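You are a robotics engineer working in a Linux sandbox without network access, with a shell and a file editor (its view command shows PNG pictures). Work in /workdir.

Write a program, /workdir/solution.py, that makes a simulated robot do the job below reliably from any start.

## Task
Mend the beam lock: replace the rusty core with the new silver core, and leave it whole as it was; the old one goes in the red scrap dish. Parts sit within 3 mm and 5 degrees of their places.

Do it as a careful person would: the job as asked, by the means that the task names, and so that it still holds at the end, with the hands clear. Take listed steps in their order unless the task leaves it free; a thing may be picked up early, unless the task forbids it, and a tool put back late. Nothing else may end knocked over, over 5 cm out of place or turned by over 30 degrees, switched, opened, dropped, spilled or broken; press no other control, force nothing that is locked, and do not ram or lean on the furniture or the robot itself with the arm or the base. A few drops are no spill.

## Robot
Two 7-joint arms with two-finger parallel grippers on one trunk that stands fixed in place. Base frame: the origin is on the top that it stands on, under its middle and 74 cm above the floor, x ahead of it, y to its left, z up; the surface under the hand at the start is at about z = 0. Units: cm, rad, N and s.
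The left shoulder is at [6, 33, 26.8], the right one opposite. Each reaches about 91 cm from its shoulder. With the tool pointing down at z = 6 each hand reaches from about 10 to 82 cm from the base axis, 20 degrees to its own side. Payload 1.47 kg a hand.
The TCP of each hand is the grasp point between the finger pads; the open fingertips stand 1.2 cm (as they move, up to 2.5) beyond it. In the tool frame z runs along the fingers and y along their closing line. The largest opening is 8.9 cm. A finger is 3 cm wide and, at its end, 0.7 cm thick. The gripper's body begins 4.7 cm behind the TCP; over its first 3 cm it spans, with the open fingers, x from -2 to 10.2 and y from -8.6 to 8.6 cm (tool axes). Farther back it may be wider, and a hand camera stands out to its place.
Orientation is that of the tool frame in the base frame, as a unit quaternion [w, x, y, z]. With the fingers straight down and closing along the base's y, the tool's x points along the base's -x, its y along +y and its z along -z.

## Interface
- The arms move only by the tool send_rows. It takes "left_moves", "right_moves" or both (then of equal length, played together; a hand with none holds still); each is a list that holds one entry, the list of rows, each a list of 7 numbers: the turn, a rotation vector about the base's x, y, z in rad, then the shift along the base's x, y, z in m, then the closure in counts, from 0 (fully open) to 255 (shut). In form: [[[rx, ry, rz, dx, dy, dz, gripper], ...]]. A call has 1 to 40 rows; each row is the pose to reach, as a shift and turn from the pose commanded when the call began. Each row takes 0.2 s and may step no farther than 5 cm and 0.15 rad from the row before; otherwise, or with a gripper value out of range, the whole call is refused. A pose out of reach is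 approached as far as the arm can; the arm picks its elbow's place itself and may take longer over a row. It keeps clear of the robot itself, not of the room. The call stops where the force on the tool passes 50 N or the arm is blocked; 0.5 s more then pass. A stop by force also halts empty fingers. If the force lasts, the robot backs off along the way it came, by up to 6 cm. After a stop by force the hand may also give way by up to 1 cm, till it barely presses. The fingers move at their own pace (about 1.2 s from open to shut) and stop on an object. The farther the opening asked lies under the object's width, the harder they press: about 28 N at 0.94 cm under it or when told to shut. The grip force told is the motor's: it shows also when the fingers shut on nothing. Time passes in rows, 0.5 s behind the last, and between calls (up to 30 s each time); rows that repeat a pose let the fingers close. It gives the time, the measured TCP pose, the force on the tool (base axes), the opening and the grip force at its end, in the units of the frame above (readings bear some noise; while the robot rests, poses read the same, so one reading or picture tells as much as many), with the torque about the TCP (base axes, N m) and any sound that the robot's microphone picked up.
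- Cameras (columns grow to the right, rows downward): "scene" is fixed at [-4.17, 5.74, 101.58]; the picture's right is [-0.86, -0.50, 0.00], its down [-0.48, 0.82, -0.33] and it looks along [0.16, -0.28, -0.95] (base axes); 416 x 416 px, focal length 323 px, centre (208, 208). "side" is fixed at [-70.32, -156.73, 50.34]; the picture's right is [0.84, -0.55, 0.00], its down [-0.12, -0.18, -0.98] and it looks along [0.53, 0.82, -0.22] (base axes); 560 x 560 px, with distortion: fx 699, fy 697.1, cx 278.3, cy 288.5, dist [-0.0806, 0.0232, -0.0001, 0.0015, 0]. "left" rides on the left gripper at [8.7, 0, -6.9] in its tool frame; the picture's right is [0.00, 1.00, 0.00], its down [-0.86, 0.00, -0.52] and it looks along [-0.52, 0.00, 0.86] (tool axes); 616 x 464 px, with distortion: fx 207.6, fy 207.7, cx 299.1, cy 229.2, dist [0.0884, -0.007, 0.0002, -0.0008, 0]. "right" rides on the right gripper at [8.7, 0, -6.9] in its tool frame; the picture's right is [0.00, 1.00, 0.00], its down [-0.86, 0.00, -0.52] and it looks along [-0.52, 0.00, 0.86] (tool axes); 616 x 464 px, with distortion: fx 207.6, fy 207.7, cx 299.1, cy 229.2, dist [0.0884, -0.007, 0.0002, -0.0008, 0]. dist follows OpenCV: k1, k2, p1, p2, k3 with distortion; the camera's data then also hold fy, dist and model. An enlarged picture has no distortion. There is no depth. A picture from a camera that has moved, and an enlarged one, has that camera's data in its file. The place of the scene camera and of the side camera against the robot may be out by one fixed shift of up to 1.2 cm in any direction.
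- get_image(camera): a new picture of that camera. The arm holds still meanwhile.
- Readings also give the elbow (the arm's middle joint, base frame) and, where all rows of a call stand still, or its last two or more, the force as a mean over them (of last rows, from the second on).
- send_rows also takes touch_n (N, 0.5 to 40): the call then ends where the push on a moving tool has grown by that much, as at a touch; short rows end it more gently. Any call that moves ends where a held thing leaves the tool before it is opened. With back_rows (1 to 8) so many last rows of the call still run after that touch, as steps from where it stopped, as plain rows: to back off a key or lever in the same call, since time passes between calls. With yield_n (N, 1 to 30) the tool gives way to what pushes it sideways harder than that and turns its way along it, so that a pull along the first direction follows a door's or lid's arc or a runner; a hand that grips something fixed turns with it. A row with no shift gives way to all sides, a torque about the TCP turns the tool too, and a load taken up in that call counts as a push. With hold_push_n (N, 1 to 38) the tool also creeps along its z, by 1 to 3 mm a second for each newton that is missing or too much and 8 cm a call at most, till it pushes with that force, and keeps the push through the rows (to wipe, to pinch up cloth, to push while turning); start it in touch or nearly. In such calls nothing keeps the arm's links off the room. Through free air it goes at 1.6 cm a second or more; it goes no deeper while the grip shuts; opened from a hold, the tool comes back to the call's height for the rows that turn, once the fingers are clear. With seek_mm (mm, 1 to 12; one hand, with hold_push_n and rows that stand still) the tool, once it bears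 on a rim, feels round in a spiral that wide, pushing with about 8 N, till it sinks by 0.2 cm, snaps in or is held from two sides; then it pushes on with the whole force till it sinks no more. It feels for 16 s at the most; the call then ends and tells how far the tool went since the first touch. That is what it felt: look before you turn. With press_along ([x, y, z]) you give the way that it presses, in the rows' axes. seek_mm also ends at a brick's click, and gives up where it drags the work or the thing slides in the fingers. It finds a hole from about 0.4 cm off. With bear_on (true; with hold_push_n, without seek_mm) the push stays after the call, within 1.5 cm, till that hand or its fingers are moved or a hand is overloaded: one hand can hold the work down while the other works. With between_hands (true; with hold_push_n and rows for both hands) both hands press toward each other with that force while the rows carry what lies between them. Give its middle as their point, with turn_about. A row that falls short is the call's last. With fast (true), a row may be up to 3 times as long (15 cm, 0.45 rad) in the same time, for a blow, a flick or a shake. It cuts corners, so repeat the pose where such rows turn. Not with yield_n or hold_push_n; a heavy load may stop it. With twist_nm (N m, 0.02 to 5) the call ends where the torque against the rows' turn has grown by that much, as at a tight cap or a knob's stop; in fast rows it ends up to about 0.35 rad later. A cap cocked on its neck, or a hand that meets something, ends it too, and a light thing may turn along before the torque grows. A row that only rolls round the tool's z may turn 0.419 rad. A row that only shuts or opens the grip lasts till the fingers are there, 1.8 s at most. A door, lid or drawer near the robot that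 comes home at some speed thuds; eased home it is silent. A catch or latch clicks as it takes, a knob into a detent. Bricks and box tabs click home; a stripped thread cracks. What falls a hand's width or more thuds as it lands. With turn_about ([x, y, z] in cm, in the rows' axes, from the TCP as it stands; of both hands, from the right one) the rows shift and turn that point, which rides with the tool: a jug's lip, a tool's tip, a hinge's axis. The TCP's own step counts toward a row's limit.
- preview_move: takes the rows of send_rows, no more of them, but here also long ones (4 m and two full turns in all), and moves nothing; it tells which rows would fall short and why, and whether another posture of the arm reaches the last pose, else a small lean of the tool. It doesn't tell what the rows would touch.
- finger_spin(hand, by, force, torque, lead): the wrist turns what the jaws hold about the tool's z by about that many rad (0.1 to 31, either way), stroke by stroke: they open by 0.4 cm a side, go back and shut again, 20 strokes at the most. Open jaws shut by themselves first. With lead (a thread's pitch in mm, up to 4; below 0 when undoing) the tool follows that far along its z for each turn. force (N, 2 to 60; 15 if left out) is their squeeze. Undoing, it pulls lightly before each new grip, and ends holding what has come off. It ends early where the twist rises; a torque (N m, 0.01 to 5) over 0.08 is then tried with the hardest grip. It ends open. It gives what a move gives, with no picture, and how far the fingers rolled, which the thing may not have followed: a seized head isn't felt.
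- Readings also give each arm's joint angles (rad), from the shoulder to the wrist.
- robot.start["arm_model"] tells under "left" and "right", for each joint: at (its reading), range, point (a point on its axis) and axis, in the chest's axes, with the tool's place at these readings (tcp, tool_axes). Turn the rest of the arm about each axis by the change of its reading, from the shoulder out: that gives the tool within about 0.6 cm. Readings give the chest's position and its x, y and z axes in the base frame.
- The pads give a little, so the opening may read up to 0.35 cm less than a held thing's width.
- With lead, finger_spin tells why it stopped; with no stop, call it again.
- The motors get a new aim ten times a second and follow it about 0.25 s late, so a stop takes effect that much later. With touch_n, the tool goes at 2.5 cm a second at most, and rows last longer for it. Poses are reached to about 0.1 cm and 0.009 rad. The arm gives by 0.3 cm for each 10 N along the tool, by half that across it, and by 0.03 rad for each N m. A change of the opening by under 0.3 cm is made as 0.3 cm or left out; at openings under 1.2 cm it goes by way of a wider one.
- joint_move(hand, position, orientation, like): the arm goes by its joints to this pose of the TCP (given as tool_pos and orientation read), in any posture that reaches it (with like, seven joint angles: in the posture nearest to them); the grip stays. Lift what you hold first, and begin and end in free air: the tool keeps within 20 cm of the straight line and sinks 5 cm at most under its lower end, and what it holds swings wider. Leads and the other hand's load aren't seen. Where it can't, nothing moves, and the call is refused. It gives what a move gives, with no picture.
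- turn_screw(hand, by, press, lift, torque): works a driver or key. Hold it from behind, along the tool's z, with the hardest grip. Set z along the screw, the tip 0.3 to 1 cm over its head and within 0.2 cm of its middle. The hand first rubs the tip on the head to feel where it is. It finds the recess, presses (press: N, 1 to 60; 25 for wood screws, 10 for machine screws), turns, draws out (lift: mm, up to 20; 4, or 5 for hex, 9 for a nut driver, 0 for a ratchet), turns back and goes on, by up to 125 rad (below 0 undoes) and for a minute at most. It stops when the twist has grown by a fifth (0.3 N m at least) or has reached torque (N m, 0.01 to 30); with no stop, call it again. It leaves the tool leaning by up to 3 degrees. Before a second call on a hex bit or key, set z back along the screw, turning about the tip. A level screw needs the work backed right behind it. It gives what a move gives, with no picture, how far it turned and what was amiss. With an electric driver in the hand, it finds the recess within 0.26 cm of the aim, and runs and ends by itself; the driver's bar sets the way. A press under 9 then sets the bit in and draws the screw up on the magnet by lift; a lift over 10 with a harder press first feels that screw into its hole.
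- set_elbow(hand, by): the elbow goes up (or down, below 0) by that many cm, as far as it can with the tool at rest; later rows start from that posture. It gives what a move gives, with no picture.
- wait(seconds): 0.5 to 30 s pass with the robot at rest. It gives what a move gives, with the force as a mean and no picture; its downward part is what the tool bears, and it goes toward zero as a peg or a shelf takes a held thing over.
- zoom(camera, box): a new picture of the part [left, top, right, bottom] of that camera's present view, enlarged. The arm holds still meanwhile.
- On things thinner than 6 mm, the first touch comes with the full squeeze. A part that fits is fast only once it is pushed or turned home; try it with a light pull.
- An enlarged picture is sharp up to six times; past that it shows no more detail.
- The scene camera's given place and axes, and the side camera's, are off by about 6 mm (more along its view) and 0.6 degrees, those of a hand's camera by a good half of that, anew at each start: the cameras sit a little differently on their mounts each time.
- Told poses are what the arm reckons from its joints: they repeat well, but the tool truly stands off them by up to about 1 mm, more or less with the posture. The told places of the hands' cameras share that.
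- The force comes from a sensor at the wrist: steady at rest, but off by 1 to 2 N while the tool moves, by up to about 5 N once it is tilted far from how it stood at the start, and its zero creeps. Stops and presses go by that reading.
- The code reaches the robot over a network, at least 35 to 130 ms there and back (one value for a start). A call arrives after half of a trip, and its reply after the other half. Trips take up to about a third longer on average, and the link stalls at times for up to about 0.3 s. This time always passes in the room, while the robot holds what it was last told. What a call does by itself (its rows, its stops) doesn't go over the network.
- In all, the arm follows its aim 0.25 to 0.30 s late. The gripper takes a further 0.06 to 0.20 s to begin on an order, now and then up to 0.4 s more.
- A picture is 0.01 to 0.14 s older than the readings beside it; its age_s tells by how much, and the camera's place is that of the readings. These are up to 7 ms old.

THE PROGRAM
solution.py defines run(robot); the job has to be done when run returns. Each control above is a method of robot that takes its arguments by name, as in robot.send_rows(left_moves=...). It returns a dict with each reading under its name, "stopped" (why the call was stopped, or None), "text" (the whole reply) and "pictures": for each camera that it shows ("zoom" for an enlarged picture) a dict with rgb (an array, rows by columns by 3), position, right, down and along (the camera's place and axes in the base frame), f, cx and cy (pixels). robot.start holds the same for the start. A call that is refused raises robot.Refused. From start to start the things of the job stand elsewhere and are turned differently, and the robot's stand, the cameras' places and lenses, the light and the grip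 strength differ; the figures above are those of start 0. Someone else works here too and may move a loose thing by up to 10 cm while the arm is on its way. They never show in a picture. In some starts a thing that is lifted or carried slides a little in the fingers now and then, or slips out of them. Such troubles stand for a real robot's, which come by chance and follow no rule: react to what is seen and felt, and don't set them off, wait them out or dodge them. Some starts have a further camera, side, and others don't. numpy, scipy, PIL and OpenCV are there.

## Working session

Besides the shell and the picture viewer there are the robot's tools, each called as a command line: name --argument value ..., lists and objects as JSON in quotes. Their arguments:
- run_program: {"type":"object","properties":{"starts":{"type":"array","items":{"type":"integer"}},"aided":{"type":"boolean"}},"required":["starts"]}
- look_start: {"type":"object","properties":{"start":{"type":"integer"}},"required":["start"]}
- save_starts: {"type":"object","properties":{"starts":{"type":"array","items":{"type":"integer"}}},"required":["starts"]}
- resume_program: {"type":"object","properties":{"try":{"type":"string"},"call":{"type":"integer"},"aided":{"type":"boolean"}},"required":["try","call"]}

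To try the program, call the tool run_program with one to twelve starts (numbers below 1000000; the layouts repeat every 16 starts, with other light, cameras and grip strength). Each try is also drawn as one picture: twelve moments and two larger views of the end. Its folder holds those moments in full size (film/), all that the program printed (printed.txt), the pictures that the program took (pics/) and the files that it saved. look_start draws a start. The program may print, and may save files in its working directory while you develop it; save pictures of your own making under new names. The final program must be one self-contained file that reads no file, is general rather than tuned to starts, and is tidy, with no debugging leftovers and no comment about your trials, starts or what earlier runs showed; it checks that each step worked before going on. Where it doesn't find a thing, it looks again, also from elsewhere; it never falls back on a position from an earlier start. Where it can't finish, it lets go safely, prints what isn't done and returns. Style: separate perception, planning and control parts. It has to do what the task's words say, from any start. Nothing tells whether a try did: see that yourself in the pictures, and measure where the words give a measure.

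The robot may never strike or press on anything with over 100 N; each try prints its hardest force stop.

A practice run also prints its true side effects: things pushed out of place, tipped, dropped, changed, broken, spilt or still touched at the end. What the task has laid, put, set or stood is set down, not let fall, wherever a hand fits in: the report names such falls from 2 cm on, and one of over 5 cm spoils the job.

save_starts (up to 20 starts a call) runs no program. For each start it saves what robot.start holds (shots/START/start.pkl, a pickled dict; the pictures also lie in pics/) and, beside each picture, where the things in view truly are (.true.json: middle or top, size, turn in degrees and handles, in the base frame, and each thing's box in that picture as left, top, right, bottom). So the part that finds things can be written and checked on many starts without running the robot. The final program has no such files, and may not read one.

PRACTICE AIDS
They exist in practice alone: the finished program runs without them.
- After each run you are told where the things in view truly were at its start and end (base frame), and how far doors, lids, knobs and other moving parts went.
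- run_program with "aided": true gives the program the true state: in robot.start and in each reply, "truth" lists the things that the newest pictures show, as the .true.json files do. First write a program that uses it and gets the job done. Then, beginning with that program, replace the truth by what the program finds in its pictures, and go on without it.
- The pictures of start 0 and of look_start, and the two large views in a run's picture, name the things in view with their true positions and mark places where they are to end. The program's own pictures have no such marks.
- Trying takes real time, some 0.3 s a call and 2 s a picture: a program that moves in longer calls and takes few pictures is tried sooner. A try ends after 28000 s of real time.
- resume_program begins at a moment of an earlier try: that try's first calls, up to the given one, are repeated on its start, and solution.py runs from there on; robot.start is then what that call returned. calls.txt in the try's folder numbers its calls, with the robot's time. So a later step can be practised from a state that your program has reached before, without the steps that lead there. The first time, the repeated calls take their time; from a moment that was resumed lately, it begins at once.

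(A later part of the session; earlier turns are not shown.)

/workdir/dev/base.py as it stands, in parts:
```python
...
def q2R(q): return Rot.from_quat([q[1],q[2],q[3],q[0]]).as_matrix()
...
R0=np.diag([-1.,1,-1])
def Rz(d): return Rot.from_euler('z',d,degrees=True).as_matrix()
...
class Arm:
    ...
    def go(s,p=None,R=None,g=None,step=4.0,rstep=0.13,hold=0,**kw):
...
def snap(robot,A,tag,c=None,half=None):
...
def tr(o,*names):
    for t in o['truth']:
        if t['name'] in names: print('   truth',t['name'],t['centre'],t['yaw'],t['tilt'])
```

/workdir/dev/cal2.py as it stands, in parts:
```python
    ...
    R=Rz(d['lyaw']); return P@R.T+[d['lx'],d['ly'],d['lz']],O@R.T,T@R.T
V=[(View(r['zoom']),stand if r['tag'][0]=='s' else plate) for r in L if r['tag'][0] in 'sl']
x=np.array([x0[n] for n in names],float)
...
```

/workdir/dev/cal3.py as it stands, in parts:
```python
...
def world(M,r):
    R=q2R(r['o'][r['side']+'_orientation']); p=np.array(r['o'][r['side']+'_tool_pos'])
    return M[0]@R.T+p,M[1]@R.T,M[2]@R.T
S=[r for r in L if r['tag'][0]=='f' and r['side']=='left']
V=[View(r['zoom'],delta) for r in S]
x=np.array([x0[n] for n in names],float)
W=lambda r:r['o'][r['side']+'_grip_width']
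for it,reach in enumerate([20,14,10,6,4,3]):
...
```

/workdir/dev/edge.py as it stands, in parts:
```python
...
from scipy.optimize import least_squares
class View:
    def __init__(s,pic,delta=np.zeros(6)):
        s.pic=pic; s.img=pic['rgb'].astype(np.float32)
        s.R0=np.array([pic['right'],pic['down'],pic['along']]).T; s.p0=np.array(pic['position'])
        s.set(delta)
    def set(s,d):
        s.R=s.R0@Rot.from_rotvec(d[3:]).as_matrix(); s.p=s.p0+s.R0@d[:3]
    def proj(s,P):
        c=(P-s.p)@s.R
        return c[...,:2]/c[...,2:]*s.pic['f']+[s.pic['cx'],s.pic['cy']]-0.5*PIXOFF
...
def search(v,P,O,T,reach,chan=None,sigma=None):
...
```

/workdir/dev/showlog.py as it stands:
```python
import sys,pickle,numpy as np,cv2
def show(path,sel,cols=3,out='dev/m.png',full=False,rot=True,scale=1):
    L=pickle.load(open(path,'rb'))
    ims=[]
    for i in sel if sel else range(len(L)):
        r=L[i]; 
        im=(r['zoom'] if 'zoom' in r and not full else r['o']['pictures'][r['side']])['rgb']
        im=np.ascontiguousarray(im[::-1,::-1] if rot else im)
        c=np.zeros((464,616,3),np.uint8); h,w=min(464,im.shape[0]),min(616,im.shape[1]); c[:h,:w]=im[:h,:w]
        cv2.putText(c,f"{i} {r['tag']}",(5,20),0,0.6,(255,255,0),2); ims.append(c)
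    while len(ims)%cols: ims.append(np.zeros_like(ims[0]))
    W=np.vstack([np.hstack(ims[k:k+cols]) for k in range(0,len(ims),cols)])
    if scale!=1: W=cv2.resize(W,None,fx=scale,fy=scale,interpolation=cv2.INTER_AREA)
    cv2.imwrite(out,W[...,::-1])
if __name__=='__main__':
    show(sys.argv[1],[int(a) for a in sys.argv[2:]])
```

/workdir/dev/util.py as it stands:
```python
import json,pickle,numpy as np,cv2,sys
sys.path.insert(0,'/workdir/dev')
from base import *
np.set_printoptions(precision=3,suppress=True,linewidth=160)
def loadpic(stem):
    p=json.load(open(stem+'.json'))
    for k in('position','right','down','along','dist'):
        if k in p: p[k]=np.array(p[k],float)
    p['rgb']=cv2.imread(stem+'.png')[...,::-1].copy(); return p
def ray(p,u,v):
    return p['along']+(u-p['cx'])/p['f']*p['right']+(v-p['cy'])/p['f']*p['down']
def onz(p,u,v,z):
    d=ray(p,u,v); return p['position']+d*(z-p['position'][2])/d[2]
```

```bash
cd /workdir; python3 - <<'E'
import sys; sys.path.insert(0,'dev')
from util import *
np.set_printoptions(precision=4)
for i in range(16):
    s=pickle.load(open(f'shots/{i}/start.pkl','rb')); out=[]
    for side in('left','right'):
        p=s['pictures'][side]; Rt=np.array(s['arm_model'][side]['tool_axes']).T
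        Rc=np.array([p['right'],p['down'],p['along']]).T
        M=Rt.T@Rc; t=Rt.T@(p['position']-s[side+'_tool_pos'])
        out+=[t.round(2),M[:,2],M[:,0]]
    print(i,*out,p['f'],p['cx'],p['cy'],p['dist'][:2])
E
```

```text
0 [ 8.67  0.1  -6.77] [-0.5173 -0.0004  0.8558] [0.0004 1.     0.0009] [ 8.67 -0.05 -7.02] [-0.5174 -0.0002  0.8557] [0.0006 1.     0.0008] 207.6 299.1 229.2 [ 0.0884 -0.007 ]
1 [ 8.7   0.03 -6.71] [-0.5165 -0.0014  0.8564] [0.     1.     0.0016] [ 8.6  -0.01 -7.01] [-0.5165 -0.0017  0.8562] [-0.0002  1.      0.0019] 207.6 299.1 229.2 [ 0.0884 -0.007 ]
2 [ 8.73 -0.03 -6.8 ] [-0.5178 -0.0002  0.8555] [-0.0012  1.     -0.0005] [ 8.6   0.03 -7.02] [-0.5177 -0.0003  0.8555] [-0.0012  1.     -0.0003] 207.6 299.1 229.2 [ 0.0884 -0.007 ]
3 [ 8.64  0.06 -6.81] [-0.5175 -0.0006  0.8556] [0.0004 1.     0.0009] [ 8.7  -0.02 -6.99] [-0.5174 -0.0004  0.8558] [0.0003 1.     0.0007] 207.6 299.1 229.2 [ 0.0884 -0.007 ]
4 [ 8.69  0.05 -6.84] [-0.5175  0.0003  0.8556] [0.0006 1.     0.0002] [ 8.67 -0.05 -6.96] [-0.5175  0.0003  0.8557] [0.0007 1.     0.0002] 207.6 299.1 229.2 [ 0.0884 -0.007 ]
5 [ 8.64  0.07 -6.79] [-0.5181  0.0014  0.8553] [ 0.0007  1.     -0.0011] [ 8.68 -0.04 -6.99] [-0.5179  0.001   0.8554] [ 0.0007  1.     -0.0008] 207.6 299.1 229.2 [ 0.0884 -0.007 ]
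6 [ 8.68 -0.04 -6.83] [-0.5175  0.0003  0.8556] [0.0006 1.     0.    ] [ 8.66  0.04 -7.  ] [-0.5176  0.0002  0.8557] [0.0005 1.     0.0001] 207.6 299.1 229.2 [ 0.0884 -0.007 ]
7 [ 8.61  0.03 -6.79] [-0.5183 -0.      0.8551] [0.0001 1.     0.0002] [ 8.71 -0.02 -7.02] [-0.5189 -0.0004  0.8549] [-0.0002  1.      0.0004] 207.6 299.1 229.2 [ 0.0884 -0.007 ]
8 [ 8.58 -0.03 -6.8 ] [-0.5164  0.0005  0.8564] [-0.0001  1.     -0.0007] [ 8.72  0.02 -7.  ] [-0.5164  0.0003  0.8563] [-0.0002  1.     -0.0005] 207.6 299.1 229.2 [ 0.0884 -0.007 ]
9 [ 8.61 -0.   -6.77] [-0.5171 -0.0003  0.856 ] [-0.0009  1.     -0.0002] [ 8.72 -0.03 -7.  ] [-0.5171 -0.0002  0.8559] [-0.001   1.     -0.0004] 207.6 299.1 229.2 [ 0.0884 -0.007 ]
10 [ 8.61  0.04 -6.78] [-0.517   0.001   0.8561] [ 0.001   1.     -0.0005] [ 8.73 -0.01 -7.  ] [-0.5171  0.0009  0.8559] [ 0.0007  1.     -0.0007] 207.6 299.1 229.2 [ 0.0884 -0.007 ]
11 [ 8.6   0.05 -6.8 ] [-0.5179 -0.0003  0.8555] [-0.0003  1.      0.0002] [ 8.71 -0.01 -7.01] [-0.5178 -0.0006  0.8556] [-0.0005  1.      0.0003] 207.6 299.1 229.2 [ 0.0884 -0.007 ]
12 [ 8.73 -0.01 -6.79] [-0.5181 -0.0005  0.8553] [0.001  1.     0.0012] [ 8.63 -0.01 -6.98] [-0.5183 -0.0005  0.8552] [0.0012 1.     0.0011] 207.6 299.1 229.2 [ 0.0884 -0.007 ]
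13 [ 8.63 -0.05 -6.83] [-0.5164  0.0015  0.8563] [ 0.0005  1.     -0.0015] [ 8.71 -0.01 -6.98] [-0.5166  0.0011  0.8563] [ 0.0003  1.     -0.0011] 207.6 299.1 229.2 [ 0.0884 -0.007 ]
14 [ 8.7  -0.07 -6.85] [-0.5173  0.0008  0.8559] [ 0.0005  1.     -0.0006] [ 8.65  0.04 -6.97] [-0.5175  0.0008  0.8557] [ 0.0004  1.     -0.0007] 207.6 299.1 229.2 [ 0.0884 -0.007 ]
15 [ 8.72 -0.05 -6.85] [-0.5175  0.0008  0.8556] [ 0.0009  1.     -0.0003] [ 8.68  0.03 -6.99] [-0.5175  0.0006  0.8557] [ 0.0011  1.     -0.0002] 207.6 299.1 229.2 [ 0.0884 -0.007 ]
```

```bash
cd /workdir; cat > dev/fix5.py <<'E'
import sys; sys.path.insert(0,'dev')
from util import *
import re
L=pickle.load(open('runs/005_start0/log.pkl','rb'))
lines=[l for l in open('runs/005_start0/printed.txt') if '->' in l]
rec=[(l.split()[0],np.array(eval(re.search(r'-> (\[.*?\])',l).group(1))),float(re.search(r' w (\S+)',l).group(1))) for l in lines]
idx=[3,3,4,4,5,10,10,11,11,12,14,15,16,17,18,19,21,22,23,26,27,28,29,30]
a=np.radians(31.16); M=np.array([[0,1,0],[-np.cos(a),0,-np.sin(a)],[-np.sin(a),0,np.cos(a)]]).T
for r,i in zip(L,idx):
    p=r['zoom']; Rc=np.array([p['right'],p['down'],p['along']]).T; Rt=Rc@M.T
    d=p['position']-rec[i][1]
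    print(r['tag'],rec[i][0],rec[i][1],(Rt.T@d).round(2),(d-Rt@[8.67,0,-6.9]).round(2))
    r['last']={r['side']+'_tool_pos':rec[i][1],r['side']+'_grip_width':rec[i][2]}
pickle.dump(L,open('dev/log5.pkl','wb'))
E
python3 dev/fix5.py
```

```text
fin0 right [ 32.94 -58.02  13.99] [ 8.67 -0.07 -7.01] [ 0.   -0.06  0.11]
fin0 right [ 32.94 -58.02  13.99] [ 8.67 -0.07 -7.01] [ 0.   -0.07  0.11]
fin128 right [ 32.94 -58.02  13.99] [ 8.67 -0.06 -7.01] [ 0.   -0.06  0.11]
fin128 right [ 32.94 -58.02  13.99] [ 8.67 -0.07 -7.01] [ 0.   -0.06  0.11]
fin200 right [ 32.94 -58.03  13.99] [ 8.68 -0.06 -7.  ] [-0.01 -0.05  0.1 ]
fin0 left [33.   20.06 14.01] [ 8.66  0.05 -6.77] [ 0.01  0.05 -0.13]
fin0 left [33.   20.06 14.01] [ 8.66  0.05 -6.77] [ 0.01  0.05 -0.13]
fin128 left [33.   20.06 14.  ] [ 8.66  0.05 -6.78] [ 0.01  0.05 -0.12]
fin128 left [33.   20.06 14.  ] [ 8.66  0.05 -6.78] [ 0.01  0.05 -0.12]
fin200 left [33.   20.06 14.  ] [ 8.66  0.05 -6.77] [ 0.01  0.05 -0.13]
stand0 left [19.17  6.63  9.95] [ 8.66  0.09 -6.76] [ 0.01  0.09 -0.14]
stand45 left [19.19  6.61  9.98] [ 8.64  0.06 -6.75] [-0.02  0.07 -0.15]
stand90 left [19.22  6.61 10.04] [ 8.58  0.01 -6.75] [-0.01  0.09 -0.15]
stand135 left [19.17  6.62  9.94] [ 8.61 -0.08 -6.79] [ 0.01  0.09 -0.11]
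stand180 left [19.19  6.57  9.95] [ 8.7  -0.07 -6.79] [ 0.03  0.07 -0.11]
stand225 left [19.21  6.57  9.99] [ 8.74 -0.06 -6.8 ] [ 0.01  0.09 -0.1 ]
standt left [22.    6.65  8.99] [ 8.62 -0.08 -6.78] [-0.    0.08 -0.13]
standt left [19.16  6.59  8.99] [ 8.7   0.01 -6.77] [ 0.03  0.05 -0.12]
standt left [19.18  6.63  8.99] [ 8.73 -0.05 -6.83] [ 0.02  0.05 -0.09]
lock180 left [ 23.31 -23.68  15.  ] [ 8.73 -0.07 -6.76] [ 0.06  0.07 -0.14]
lock135 left [ 23.29 -23.67  15.03] [ 8.63 -0.06 -6.75] [ 0.01  0.07 -0.15]
lock90 left [ 23.27 -23.71  14.98] [ 8.62 -0.04 -6.76] [ 0.04  0.06 -0.14]
lock45 left [ 23.26 -23.71  14.98] [ 8.62  0.01 -6.79] [ 0.    0.05 -0.11]
lock0 left [ 23.27 -23.71  14.97] [ 8.62  0.02 -6.79] [-0.01  0.05 -0.11]
```

```bash
cd /workdir; python3 - <<'E'
s=open('dev/edge.py').read()
s=s.replace("""    def __init__(s,pic,delta=np.zeros(6)):
        s.pic=pic; s.img=pic['rgb'].astype(np.float32)
        s.R0=np.array([pic['right'],pic['down'],pic['along']]).T; s.p0=np.array(pic['position'])
""","""    def __init__(s,r,delta=np.zeros(6)):
        pic=r['zoom']; s.pic=pic; s.img=pic['rgb'].astype(np.float32)
        s.R0=Rot.from_matrix(np.array([pic['right'],pic['down'],pic['along']]).T).as_matrix(); s.Rt=s.R0@MOUNT.T
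        s.pt=np.array(r['last'][r['side']+'_tool_pos']); s.w=r['last'][r['side']+'_grip_width']
        s.p0=s.pt+s.Rt@[8.67,0,-6.9]
""").replace("class View","_a=np.radians(31.16); MOUNT=np.array([[0,1,0],[-np.cos(_a),0,-np.sin(_a)],[-np.sin(_a),0,np.cos(_a)]]).T\nclass View")
open('dev/edge.py','w').write(s)
s=open('dev/cal2.py').read().replace("View(r['zoom'])","View(r)").replace("runs/005_start0/log.pkl","dev/log5.pkl")
open('dev/cal2.py','w').write(s)
s=open('dev/cal3.py').read().replace("View(r['zoom'],delta)","View(r,delta)").replace("runs/005_start0/log.pkl","dev/log5.pkl").replace("r['o'][r['side']+'_grip_width']","r['last'][r['side']+'_grip_width']").replace("R=q2R(r['o'][r['side']+'_orientation']); p=np.array(r['o'][r['side']+'_tool_pos'])","v=r.setdefault('v',None) or View(r); r['v']=v; R=v.Rt; p=v.pt")
open('dev/cal3.py','w').write(s)
E
python3 dev/cal2.py | tail -2; python3 dev/cal3.py
```

```text
2.5 0.3075683287123617
{'dx': 0.247, 'dy': 0.1718, 'dz': -0.0015, 'rx': -0.0016, 'ry': 0.0035, 'rz': 0.009, 'sx': 19.1643, 'sy': 6.6271, 'sz': -0.0138, 'syaw': -100.1932, 'zc': 2.1073, 'zb': 0.8427, 'bx': 6.4898, 'by': 5.4965, 'lx': 23.2989, 'ly': -23.6857, 'lz': 8.4922, 'lyaw': -93.3091, 'pa': 1.6882, 'pb': 4.1899, 'pr': 0.5965, 'hr': 0.8431, 'ex': 0.7954, 'ey': -2.9759, 'er': 0.3464} [-0.093  0.202  0.517]
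20 0.4101300069651749
14 0.4166880679789889
10 0.4081926041344721
6 0.3717757937693652
4 0.30889144876211805
3 0.24324228577509335
{'e': 0.001, 'pf': -1.437, 'pz': -0.1894, 'b': 1.6206, 'tz': -0.2049, 'th': 0.6936, 'y0': 0.0106, 'rx': 0.0005, 'ry': -0.0008, 'rz': 0.0021, 'pn': 1.5} [8.88, 8.88, 4.39, 4.39, 1.92]
[[nan, -0.0], [0.0, -0.1], [0.4, nan], [-0.4, -0.1], [nan, nan], [nan, nan], [nan, nan], [nan, nan]]
[[nan, nan], [nan, nan], [nan, nan], [nan, nan], [nan, -0.1], [0.0, -0.3], [-0.4, nan], [-0.1, 0.1]]
[[1.0, 0.9], [0.9, 1.1], [-1.0, nan], [0.0, 0.0], [nan, nan], [nan, nan], [nan, nan], [nan, nan]]
[[nan, nan], [nan, nan], [nan, nan], [nan, nan], [0.7, 0.8], [0.8, 0.6], [-1.1, nan], [-0.0, 0.2]]
[[-0.2, -0.1], [-0.1, -0.3], [0.1, nan], [0.3, -0.2], [-0.3, -0.2], [-0.3, -0.5], [0.2, nan], [-0.2, 0.3]]
```

View /workdir/dev/m.png

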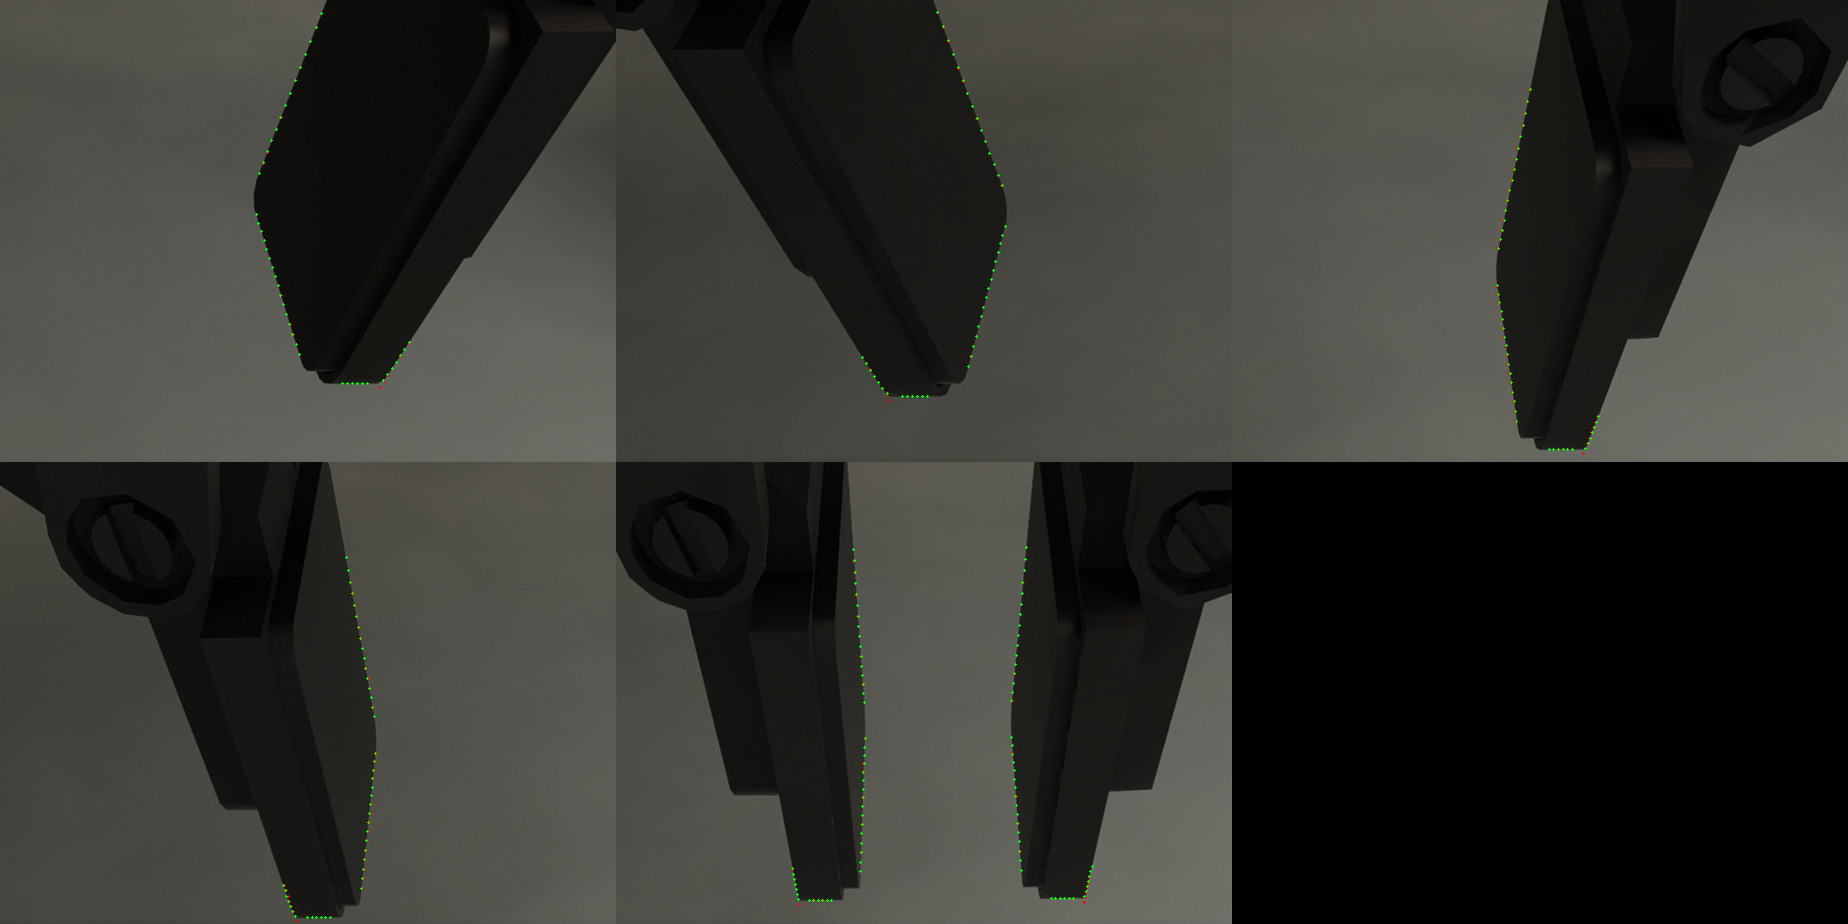

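```bash
cd /workdir; cat > dev/e5.py <<'E'
def cnt(w): return float(np.clip((8.88-w)/8.88*255,0,255))
def fine(A,p,R=None):
    R=A.R if R is None else R
    A.go(p,R,hold=1)
    for i in range(2):
        e=np.array(p)-A.last[A.side+'_tool_pos']
        if np.abs(e).max()<0.025: break
        A.go(A.p+e,R,hold=1)
def run(robot):
    A=Arm(robot,'right'); L=Arm(robot,'left')
    A.go([25,-70,36],Rz(-30)@R0)
    lock=np.array([23.3,-23.69,0]); Rl=Rz(-93.5); st=np.array([19.17,6.63,0]); Rs=Rz(-100.1)
    Z=np.array([0,0,1.])
    RK=Rz(180)@Rl@R0; RS=Rz(180)@Rs@R0
    L.go([28,-5,25],RK,g=cnt(2.0))
    for name,a,b,zg in(('blue key',lock,st+Rs@[3.4,-2,0],11.7),('ring pin',lock+Rl@[0,2.8,0],st+Rs@[3.4,3,0],11.4)):
        print('-----',name)
        L.go(a+Z*20,RK,g=cnt(2.0)); fine(L,a+Z*15); fine(L,a+Z*zg)
        L.go(g=255,hold=3); o=snap(robot,L,'grip',a+Z*9,50); tr(o,name)
        for dz in(0.1,0.1,0.1,0.1,0.1,0.1,0.2,0.2,0.5,1,1.5):
            o=L.go(L.p+Z*dz,step=0.1,hold=1)
            if 'sound' in o['text'] or 'click' in o['text']: print(o['text'])
        o=snap(robot,L,'out',a+Z*12,50); tr(o,name)
        L.go(a+Z*20); L.go(b+Z*20,RS); fine(L,b+Z*(zg-6.15+2.3+0.8))
        o=snap(robot,L,'over',b+Z*3,50); tr(o,name)
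        L.go(L.p-Z*3,step=0.2,touch_n=4)
        o=snap(robot,L,'in',b+Z*3,50); tr(o,name)
        L.go(g=cnt(2.0),hold=3); L.go(L.p+Z*4)
        o=snap(robot,L,'parked',b+Z*3,50); tr(o,name)
        L.go(b+Z*20)
    RP=Rz(90)@Rl@R0
    L.go(lock+Z*20,RK,g=cnt(5)); L.go(lock+Z*13,RK,hold=1); snap(robot,L,'plate',lock+Z*8.5,85)
    L.go(lock+Z*13,Rz(90)@RK,hold=1); snap(robot,L,'plate',lock+Z*8.5,85); RP=L.R
    fine(L,lock+Z*(7.8+2.47))
    L.go(g=255,hold=3); o=snap(robot,L,'grip',lock+Z*8.5,100); tr(o,'retaining plate')
    for dz in(0.1,0.1,0.1,0.1,0.1,0.1,0.2,0.2,0.5,1,1.5):
        o=L.go(L.p+Z*dz,step=0.1,hold=1)
    o=snap(robot,L,'out',lock+Z*11,120); tr(o,'retaining plate')
    b=np.array([31,8,0])
    L.go(lock+Z*20); L.go(b+Z*20); L.go(b+Z*3.5); L.go(L.p-Z*3,step=0.2,touch_n=4)
    L.go(g=cnt(5),hold=3); L.go(L.p+Z*4,hold=1)
    o=snap(robot,L,'parked',b+Z*1,100); tr(o,'retaining plate')
    L.go(b+Z*20);L.go(lock+Z*20)
    for yaw in(90,45,0):
        L.go(lock+Z*13,Rz(yaw)@RK,hold=1); snap(robot,L,'housing',lock+Z*8,85)
    L.go(g=cnt(2.8),hold=3)
    fine(L,lock+Z*(7.8+2.54))
    L.go(g=255,hold=3); o=snap(robot,L,'grip',lock+Z*8.5,50); tr(o,'rusty core')
    for dz in(0.1,0.1,0.1,0.1,0.1,0.1,0.2,0.2,0.5,1,1.5):
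        o=L.go(L.p+Z*dz,step=0.1,hold=1)
    o=snap(robot,L,'out',lock+Z*11,50); tr(o,'rusty core')
    for yaw in(0,45,90):
        L.go(lock+Z*16+Rz(yaw)@RK@[-4,0,0],Rz(yaw)@RK,hold=1); snap(robot,L,'empty',lock+Z*8,70); snap(robot,L,'bore',lock+Z*7.5,40)
E
cat dev/base.py dev/e5.py > solution.py
```

```text
(no output)
```

run_program --starts '[0]' --aided true

```text
start 0: the program ran to its end; ended at 170 s after 157 calls; force stops 0; side effects: old core is still touched; picture: runs/006_start0/film.png
truly, at the start (base frame, cm): carrier beam middle [23.3, -23.7, 4.2], turned -94.0 degrees; new silver core middle [19.4, 15.7, 0.9], turned 140.0 degrees; retaining plate middle [23.3, -23.7, 8.1], turned -94.0 degrees; ring pin middle [26.1, -23.9, 8.5], turned -94.0 degrees; blue key middle [23.3, -23.7, 8.8], turned -94.0 degrees; rusty core middle [23.3, -23.7, 6.9], turned -94.0 degrees; scrap dish top [15.0, -55.0, 0.4], turned -97.0 degrees; beam lock leaflet middle [45.4, -29.0, 13.3], turned -102.0 degrees; core stand middle [19.2, 6.6, 1.2], turned -100.0 degrees; red scrap dish middle [15.0, -55.0, 1.5], turned -97.0 degrees
truly, at the end (base frame, cm): carrier beam middle [23.3, -23.7, 4.2], turned -94.0 degrees; new silver core middle [19.4, 15.7, 0.9], turned 140.0 degrees; retaining plate middle [30.9, 8.0, 0.4], turned -94.0 degrees; ring pin middle [21.5, 2.9, 3.2], turned -100.0 degrees; blue key middle [16.7, 3.3, 3.5], turned -100.0 degrees; rusty core middle [20.2, -21.6, 12.6], turned -34.0 degrees; scrap dish top [15.0, -55.0, 0.4], turned -97.0 degrees; beam lock leaflet middle [45.4, -29.0, 13.3], turned -102.0 degrees; core stand middle [19.2, 6.6, 1.2], turned -100.0 degrees; green t-shirt middle [31.3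, -84.7, 4.1], its own corners (two of the hem, then the upper outer ends) [[44.4, -84.8, 0.3], [29.7, -87.1, 0.2], [40.9, -74.2, 0.1], [39.8, -91.4, 0.1]], the middle of its top edge [18.2, -82.1, 0.8], 13% lying open; red scrap dish middle [15.0, -55.0, 1.5], turned -97.0 degrees
truly, parts that move: brown carton back bottom flap turns from 90 (shut) to 0 (open) degrees: 0 at the start, 0 to 0 on the way, 0 at the end; brown carton right bottom flap turns from 90 (shut) to 0 (open) degrees: -0 at the start, -0 to -0 on the way, -0 at the end; brown carton left bottom flap turns from 90 (shut) to 0 (open) degrees: 0 at the start, 0 to 0 on the way, 0 at the end; brown carton front bottom flap turns from 90 (shut) to 0 (open) degrees: 0 at the start, 0 to 0 on the way, 0 at the end
 -23.69  13.  ] -> [23.27, -23.71, 12.99] F [0.0, -0.1, -0.2] M [0.0, -0.01, 0.01] w 2.81 0.1 stop None t 142.9
left go [ 23.3  -23.69  10.34] -> [23.33, -23.71, 10.36] F [0.4, 0.1, 0.0] M [-0.02, 0.07, 0.01] w 2.81 0.2 stop None t 143.9
left go [ 23.27 -23.67  10.32] -> [23.34, -23.71, 10.39] F [0.0, -0.1, 0.0] M [0.01, 0.0, 0.01] w 2.81 0.1 stop None t 144.9
left go [ 23.23 -23.65  10.27] -> [23.22, -23.66, 10.29] F [0.0, 0.0, -0.1] M [0.0, 0.0, 0.01] w 2.81 0.0 stop None t 145.8
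left go [ 23.23 -23.65  10.27] -> [23.28, -23.68, 10.3] F [2.3, -0.6, 0.1] M [0.02, -0.03, 0.0] w 1.48 28.0 stop None t 147.6
   truth rusty core [23.3, -23.7, 6.9] -94.0 0
left go [ 23.23 -23.65  10.37] -> [23.28, -23.68, 10.3] F [1.4, -1.1, 0.1] M [0.0, -0.05, 0.02] w 1.48 27.9 stop None t 148.7
left go [ 23.23 -23.65  10.47] -> [23.28, -23.68, 10.3] F [1.1, -1.9, -2.6] M [0.01, -0.02, 0.01] w 1.48 27.9 stop None t 149.7
left go [ 23.23 -23.65  10.57] -> [23.28, -23.68, 10.3] F [0.8, -2.2, -5.7] M [-0.04, -0.05, 0.01] w 1.48 27.3 stop None t 150.7
left go [ 23.23 -23.65  10.67] -> [23.28, -23.77, 10.8] F [-0.2, -1.8, 0.2] M [-0.05, -0.02, 0.0] w 1.48 28.7 stop None t 151.6
left go [ 23.23 -23.65  10.77] -> [23.28, -23.67, 10.73] F [0.9, -2.0, -0.6] M [-0.03, -0.03, 0.0] w 1.48 28.1 stop None t 152.6
left go [ 23.23 -23.65  10.87] -> [23.24, -23.69, 10.86] F [0.2, -0.6, -0.3] M [0.02, -0.02, 0.0] w 1.48 27.7 stop None t 153.6
left go [ 23.23 -23.65  11.07] -> [23.26, -23.68, 11.08] F [-0.1, 0.0, -0.3] M [-0.02, -0.02, 0.0] w 1.48 27.5 stop None t 154.7
left go [ 23.23 -23.65  11.27] -> [23.28, -23.68, 11.3] F [0.0, 0.0, -0.3] M [-0.02, 0.0, 0.01] w 1.48 28.0 stop None t 155.9
left go [ 23.23 -23.65  11.77] -> [23.27, -23.66, 11.77] F [0.0, 0.3, -0.5] M [-0.05, -0.01, 0.01] w 1.48 28.0 stop None t 157.7
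left go [ 23.23 -23.65  12.77] -> [23.26, -23.66, 12.8] F [-0.1, 0.0, -0.5] M [-0.02, -0.02, 0.0] w 1.48 28.3 stop None t 160.4
left go [ 23.23 -23.65  14.27] -> [23.27, -23.67, 14.27] F [0.1, 0.4, -0.4] M [-0.08, 0.02, 0.0] w 1.48 27.9 stop None t 164.2
   truth rusty core [23.3, -23.6, 10.8] -93.0 1
left go [ 23.54 -19.7   16.  ] -> [23.59, -19.64, 16.02] F [-0.1, -0.1, -0.1] M [-0.01, -0.04, 0.01] w 1.48 28.4 stop None t 165.5
left go [ 20.65 -20.69  16.  ] -> [20.67, -20.71, 16.06] F [0.0, 0.2, -0.4] M [-0.03, 0.0, 0.01] w 1.48 27.9 stop None t 168.0
left go [ 19.31 -23.45  16.  ] -> [20.28, -21.6, 16.06] F [0.3, 0.1, -0.3] M [-0.02, 0.03, 0.01] w 1.48 27.5 stop None t 169.4
```

```bash
cd /workdir; D=$(ls -d runs/* | tail -1); sed 's/left go//; s/stop None//; s/stopped in row/ROW/; s/(left hand).*tool got//; s/M \[[^]]*\]//' $D/printed.txt | cut -c1-130; python3 dev/showlog.py $D/log.pkl 0 1 2 3 4 5 6 7 9
```

```text
right go [ 25. -70.  36.] -> [25.09, -69.95, 36.03] F [-0.3, 0.1, 0.1]  w 8.88 0.1  t 2.9
 [28. -5. 25.] -> [27.94, -4.93, 24.96] F [-0.1, 0.2, -0.1]  w 2.04 0.0  t 5.9
----- blue key
 [ 23.3  -23.69  20.  ] -> [23.32, -23.72, 19.98] F [0.0, 0.4, 0.0]  w 2.04 0.0  t 7.5
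 [ 23.3  -23.69  15.  ] -> [23.24, -23.7, 14.98] F [0.2, 0.4, 0.1]  w 2.04 0.1  t 8.7
 [ 23.36 -23.68  15.02] -> [23.34, -23.63, 15.03] F [0.3, 0.3, 0.0]  w 2.04 0.0  t 9.6
 [ 23.32 -23.74  14.99] -> [23.32, -23.79, 15.02] F [0.3, 0.2, 0.1]  w 2.04 0.1  t 10.6
 [ 23.3  -23.69  11.7 ] -> [23.31, -23.67, 11.67] F [0.1, 0.1, -0.2]  w 2.04 0.1  t 11.6
 [ 23.29 -23.71  11.73] -> [23.31, -23.68, 11.7] F [0.1, 0.2, -0.2]  w 2.04 0.1  t 12.5
 [ 23.29 -23.71  11.73] -> [23.3, -23.68, 11.7] F [-0.3, 0.2, 0.0]  w 0.6 26.8  t 14.3
   truth blue key [23.3, -23.7, 8.8] -94.0 0
 [ 23.29 -23.71  11.83] -> [23.29, -23.65, 11.81] F [0.1, -0.2, -0.5]  w 0.6 27.4  t 16.2
 [ 23.29 -23.71  11.93] -> [23.32, -23.65, 11.9] F [-0.1, 0.0, -0.5]  w 0.6 27.4  t 17.1
 [ 23.29 -23.71  12.03] -> [23.32, -23.65, 11.99] F [-0.1, 0.2, -3.0]  w 0.6 27.1  t 18.1
 [ 23.29 -23.71  12.13] -> [23.32, -23.65, 12.08] F [0.0, 0.2, -3.2]  w 0.6 26.9  t 19.1
 [ 23.29 -23.71  12.23] -> [23.3, -23.65, 12.2] F [0.2, 0.2, -3.1]  w 0.6 26.9  t 20.1
 [ 23.29 -23.71  12.33] -> [23.31, -23.65, 12.4] F [0.0, 1.4, 1.4]  w 0.6 26.5  t 21.8
 [ 23.29 -23.71  12.53] -> [23.31, -23.64, 12.42] F [0.5, -0.2, -1.7]  w 0.6 26.7  t 23.0
 [ 23.29 -23.71  12.73] -> [23.29, -23.65, 12.69] F [0.3, 0.2, -1.0]  w 0.6 27.3  t 24.1
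 [ 23.29 -23.71  13.23] -> [23.31, -23.62, 13.27] F [-0.2, 0.5, 0.2]  w 0.6 26.9  t 25.9
 [ 23.29 -23.71  14.23] -> [23.3, -23.69, 14.25] F [0.0, 0.0, -0.1]  w 0.6 26.4  t 28.7
 [ 23.29 -23.71  15.73] -> [23.28, -23.66, 15.71] F [0.1, 0.1, -0.2]  w 0.6 26.9  t 32.4
   truth blue key [23.3, -23.7, 12.8] -93.0 0
 [ 23.3  -23.69  20.  ] -> [23.26, -23.67, 19.95] F [0.0, 0.1, -0.1]  w 0.6 26.9  t 33.7
 [16.6   3.63 20.  ] -> [16.58, 3.61, 19.99] F [-0.1, -0.1, 0.1]  w 0.6 27.2  t 36.6
 [16.6   3.63  8.65] -> [16.59, 3.61, 8.69] F [0.0, 0.4, 0.1]  w 0.6 27.5  t 38.0
 [16.62  3.66  8.61] -> [16.59, 3.58, 8.71] F [-0.1, 0.4, 0.1]  w 0.6 27.2  t 38.9
 [16.63  3.71  8.55] -> [16.68, 3.64, 8.6] F [-0.1, 0.2, 0.1]  w 0.6 27.1  t 39.9
   truth blue key [16.7, 3.7, 5.7] -100.0 0
 [16.63  3.71  5.55] -> [16.63, 3.67, 6.44] F [0.1, 0.3, 0.4]  w 0.6 27.4 stop ROW 13  t 43.1
   truth blue key [16.6, 3.7, 3.5] -100.0 0
 [16.63  3.67  6.44] -> [16.63, 3.65, 6.43] F [0.1, 0.1, 0.3]  w 1.99 0.1  t 45.1
 [16.63  3.67 10.44] -> [16.64, 3.67, 10.43] F [0.1, -0.1, -0.2]  w 1.99 0.1  t 46.1
   truth blue key [16.7, 3.3, 3.5] -100.0 10
 [16.6   3.63 20.  ] -> [16.58, 3.68, 20.02] F [-0.1, 0.4, 0.0]  w 1.99 0.0  t 47.6
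----- ring pin
 [ 26.09 -23.86  20.  ] -> [26.07, -23.85, 20.02] F [0.1, 0.4, -0.1]  w 1.99 0.0  t 50.5
 [ 26.09 -23.86  15.  ] -> [26.07, -23.75, 14.98] F [0.1, 0.3, 0.2]  w 1.99 0.1  t 51.7
 [ 26.12 -23.97  15.02] -> [26.14, -23.9, 15.0] F [-0.1, 0.2, -0.1]  w 1.99 0.0  t 52.6
 [ 26.07 -23.93  15.02] -> [25.96, -23.85, 15.01] F [-0.2, 0.1, 0.2]  w 1.99 0.0  t 53.6
 [ 26.09 -23.86  11.4 ] -> [26.03, -23.76, 11.39] F [0.1, 0.2, 0.2]  w 1.99 0.0  t 54.6
 [ 26.16 -23.96  11.41] -> [26.12, -23.91, 11.45] F [0.3, 0.3, 0.0]  w 1.99 0.0  t 55.5
 [ 26.13 -23.91  11.36] -> [26.08, -23.81, 11.43] F [0.2, 0.0, 0.0]  w 1.99 0.1  t 56.5
 [ 26.13 -23.91  11.36] -> [26.1, -23.8, 11.3] F [0.9, -0.1, 0.0]  w 0.24 25.0  t 58.5
   truth ring pin [26.1, -23.9, 8.5] -94.0 0
 [ 26.13 -23.91  11.46] -> [26.1, -23.8, 11.3] F [0.9, -1.8, 0.0]  w 0.24 24.9  t 59.6
 [ 26.13 -23.91  11.56] -> [26.1, -23.79, 11.35] F [0.7, -1.5, -1.7]  w 0.24 24.8  t 60.5
 [ 26.13 -23.91  11.66] -> [26.09, -23.81, 11.48] F [0.4, -0.8, -1.6]  w 0.24 24.6  t 61.5
 [ 26.13 -23.91  11.76] -> [26.12, -23.8, 11.56] F [0.3, -0.5, -6.4]  w 0.24 25.0  t 62.5
 [ 26.13 -23.91  11.86] -> [26.1, -23.8, 11.66] F [0.3, -0.4, -6.2]  w 0.24 24.5  t 63.4
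 [ 26.13 -23.91  11.96] -> [26.11, -23.8, 11.78] F [0.1, -0.4, -6.2]  w 0.24 24.9  t 64.4
 [ 26.13 -23.91  12.16] -> [26.11, -23.79, 12.22] F [-0.2, 1.5, -0.9]  w 0.24 24.8  t 65.6
 [ 26.13 -23.91  12.36] -> [26.11, -23.79, 12.24] F [0.1, 0.1, -2.1]  w 0.24 25.2  t 66.7
 [ 26.13 -23.91  12.86] -> [26.11, -23.81, 12.87] F [-0.3, 0.8, -0.4]  w 0.24 24.7  t 68.5
 [ 26.13 -23.91  13.86] -> [26.12, -23.8, 13.87] F [0.2, -0.1, -0.2]  w 0.24 25.0  t 71.4
 [ 26.13 -23.91  15.36] -> [26.05, -23.86, 15.27] F [0.4, -0.1, 0.2]  w 0.24 25.6  t 76.0
   truth ring pin [26.0, -23.9, 12.5] -94.0 0
 [ 26.09 -23.86  20.  ] -> [26.03, -23.77, 19.92] F [0.0, 0.0, -0.7]  w 0.24 24.7  t 77.1
 [21.53  2.76 20.  ] -> [21.47, 2.79, 19.95] F [0.3, -0.1, 0.0]  w 0.24 24.6  t 79.8
 [21.53  2.76  8.35] -> [21.49, 2.74, 8.34] F [0.1, 0.1, 0.3]  w 0.24 24.7  t 81.2
 [21.56  2.77  8.36] -> [21.54, 2.9, 8.33] F [0.0, 0.2, 0.3]  w 0.24 25.1  t 82.9
 [21.55  2.63  8.38] -> [21.5, 2.68, 8.33] F [0.2, -0.1, 0.2]  w 0.24 25.0  t 83.9
   truth ring pin [21.5, 2.6, 5.5] -100.0 0
 [21.55  2.63  5.38] -> [21.54, 2.67, 6.02] F [-0.2, 0.4, 1.3]  w 0.24 24.9 stop ROW 14  t 87.3
   truth ring pin [21.5, 2.6, 3.2] -100.0 0
 [21.54  2.67  6.02] -> [21.54, 2.67, 6.01] F [-0.4, 0.0, 0.4]  w 1.99 0.1  t 89.2
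 [21.54  2.67 10.02] -> [21.49, 2.68, 10.08] F [0.3, 0.0, 0.4]  w 1.99 0.0  t 90.0
   truth ring pin [21.5, 2.9, 3.2] -100.0 7
 [21.53  2.76 20.  ] -> [21.41, 2.81, 19.98] F [0.2, -0.1, -0.2]  w 1.99 0.1  t 91.3
 [ 23.3  -23.69  20.  ] -> [23.28, -23.64, 20.06] F [-0.1, 0.1, 0.1]  w 4.99 0.0  t 93.2
 [ 23.3  -23.69  13.  ] -> [23.24, -23.66, 12.95] F [0.2, -0.4, 0.0]  w 4.99 0.0  t 94.4
 [ 23.3  -23.69  13.  ] -> [23.29, -23.7, 13.0] F [0.1, 0.2, -0.1]  w 4.99 0.1  t 97.9
 [ 23.3  -23.69  10.27] -> [23.26, -23.62, 10.26] F [0.1, 0.1, 0.0]  w 4.99 0.0  t 99.0
 [ 23.34 -23.76  10.28] -> [23.33, -23.72, 10.28] F [-0.2, 0.0, -0.1]  w 4.99 0.0  t 100.0
 [ 23.31 -23.73  10.27] -> [23.32, -23.72, 10.28] F [-0.2, 0.0, 0.0]  w 4.99 0.0  t 100.9
 [ 23.31 -23.73  10.27] -> [23.33, -23.67, 10.28] F [-0.2, 2.3, 0.4]  w 3.4 28.2  t 102.9
   truth retaining plate [23.3, -23.7, 8.1] -94.0 0
 [ 23.31 -23.73  10.37] -> [23.33, -23.67, 10.28] F [2.0, 1.1, -0.3]  w 3.4 28.0  t 104.0
 [ 23.31 -23.73  10.47] -> [23.33, -23.67, 10.28] F [2.3, 0.0, -1.9]  w 3.4 28.2  t 105.0
 [ 23.31 -23.73  10.57] -> [23.33, -23.67, 10.28] F [2.5, -1.0, -3.7]  w 3.4 27.6  t 106.0
 [ 23.31 -23.73  10.67] -> [23.33, -23.67, 10.28] F [2.9, -2.0, -5.3]  w 3.4 28.0  t 106.9
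 [ 23.31 -23.73  10.77] -> [23.33, -23.67, 10.28] F [3.2, -3.0, -7.0]  w 3.4 28.0  t 108.0
 [ 23.31 -23.73  10.87] -> [23.33, -23.67, 10.28] F [3.4, -4.0, -8.6]  w 3.4 28.2  t 108.9
 [ 23.31 -23.73  11.07] -> [23.16, -23.72, 11.04] F [0.0, 0.0, -0.2]  w 3.4 28.0  t 110.1
 [ 23.31 -23.73  11.27] -> [23.24, -23.69, 11.25] F [0.1, 0.0, -0.4]  w 3.4 27.3  t 111.3
 [ 23.31 -23.73  11.77] -> [23.26, -23.71, 11.79] F [0.1, -0.1, -0.6]  w 3.4 27.4  t 113.1
 [ 23.31 -23.73  12.77] -> [23.26, -23.7, 12.77] F [0.2, -0.1, -0.8]  w 3.4 27.5  t 115.8
 [ 23.31 -23.73  14.27] -> [23.29, -23.66, 14.29] F [-0.1, 0.2, -0.5]  w 3.4 27.6  t 119.6
   truth retaining plate [23.2, -23.7, 12.1] -94.0 0
 [ 23.3  -23.69  20.  ] -> [23.25, -23.62, 19.99] F [-0.1, 0.2, -1.0]  w 3.4 27.6  t 120.7
 [31.  8. 20.] -> [30.99, 7.95, 19.97] F [0.1, -0.3, -0.3]  w 3.4 28.1  t 123.8
 [31.   8.   3.5] -> [31.01, 7.98, 3.5] F [0.1, 0.2, -0.7]  w 3.4 27.9  t 126.2
 [31.   8.   0.5] -> [30.97, 8.04, 2.54] F [0.0, 0.3, 0.3]  w 3.4 27.9 stop ROW 7  t 128.1
 [30.97  8.04  2.54] -> [30.96, 8.03, 2.54] F [-0.1, 0.0, -0.1]  w 4.99 0.1  t 129.9
 [30.97  8.04  6.54] -> [30.97, 7.98, 6.54] F [0.2, 0.2, -0.1]  w 4.99 0.0  t 130.8
   truth retaining plate [30.9, 8.0, 0.4] -94.0 0
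 [31.  8. 20.] -> [30.98, 7.98, 19.98] F [0.0, 0.1, -0.2]  w 4.99 0.1  t 132.3
 [ 23.3  -23.69  20.  ] -> [23.21, -23.68, 19.98] F [0.2, 0.0, -0.4]  w 4.99 0.0  t 134.9
 [ 23.3  -23.69  13.  ] -> [23.32, -23.72, 13.0] F [-0.3, 0.1, -0.2]  w 4.99 0.0  t 136.0
 [ 23.3  -23.69  13.  ] -> [23.36, -23.66, 13.04] F [-0.2, 0.1, 0.0]  w 4.99 0.0  t 138.3
 [ 23.3  -23.69  13.  ] -> [23.27, -23.72, 13.0] F [0.1, 0.0, -0.1]  w 4.99 0.1  t 140.6
 [ 23.3  -23.69  13.  ] -> [23.27, -23.71, 12.99] F [0.0, -0.1, -0.2]  w 2.81 0.1  t 142.9
 [ 23.3  -23.69  10.34] -> [23.33, -23.71, 10.36] F [0.4, 0.1, 0.0]  w 2.81 0.2  t 143.9
 [ 23.27 -23.67  10.32] -> [23.34, -23.71, 10.39] F [0.0, -0.1, 0.0]  w 2.81 0.1  t 144.9
 [ 23.23 -23.65  10.27] -> [23.22, -23.66, 10.29] F [0.0, 0.0, -0.1]  w 2.81 0.0  t 145.8
 [ 23.23 -23.65  10.27] -> [23.28, -23.68, 10.3] F [2.3, -0.6, 0.1]  w 1.48 28.0  t 147.6
   truth rusty core [23.3, -23.7, 6.9] -94.0 0
 [ 23.23 -23.65  10.37] -> [23.28, -23.68, 10.3] F [1.4, -1.1, 0.1]  w 1.48 27.9  t 148.7
 [ 23.23 -23.65  10.47] -> [23.28, -23.68, 10.3] F [1.1, -1.9, -2.6]  w 1.48 27.9  t 149.7
 [ 23.23 -23.65  10.57] -> [23.28, -23.68, 10.3] F [0.8, -2.2, -5.7]  w 1.48 27.3  t 150.7
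 [ 23.23 -23.65  10.67] -> [23.28, -23.77, 10.8] F [-0.2, -1.8, 0.2]  w 1.48 28.7  t 151.6
 [ 23.23 -23.65  10.77] -> [23.28, -23.67, 10.73] F [0.9, -2.0, -0.6]  w 1.48 28.1  t 152.6
 [ 23.23 -23.65  10.87] -> [23.24, -23.69, 10.86] F [0.2, -0.6, -0.3]  w 1.48 27.7  t 153.6
 [ 23.23 -23.65  11.07] -> [23.26, -23.68, 11.08] F [-0.1, 0.0, -0.3]  w 1.48 27.5  t 154.7
 [ 23.23 -23.65  11.27] -> [23.28, -23.68, 11.3] F [0.0, 0.0, -0.3]  w 1.48 28.0  t 155.9
 [ 23.23 -23.65  11.77] -> [23.27, -23.66, 11.77] F [0.0, 0.3, -0.5]  w 1.48 28.0  t 157.7
 [ 23.23 -23.65  12.77] -> [23.26, -23.66, 12.8] F [-0.1, 0.0, -0.5]  w 1.48 28.3  t 160.4
 [ 23.23 -23.65  14.27] -> [23.27, -23.67, 14.27] F [0.1, 0.4, -0.4]  w 1.48 27.9  t 164.2
   truth rusty core [23.3, -23.6, 10.8] -93.0 1
 [ 23.54 -19.7   16.  ] -> [23.59, -19.64, 16.02] F [-0.1, -0.1, -0.1]  w 1.48 28.4  t 165.5
 [ 20.65 -20.69  16.  ] -> [20.67, -20.71, 16.06] F [0.0, 0.2, -0.4]  w 1.48 27.9  t 168.0
 [ 19.31 -23.45  16.  ] -> [20.28, -21.6, 16.06] F [0.3, 0.1, -0.3]  w 1.48 27.5  t 169.4
```

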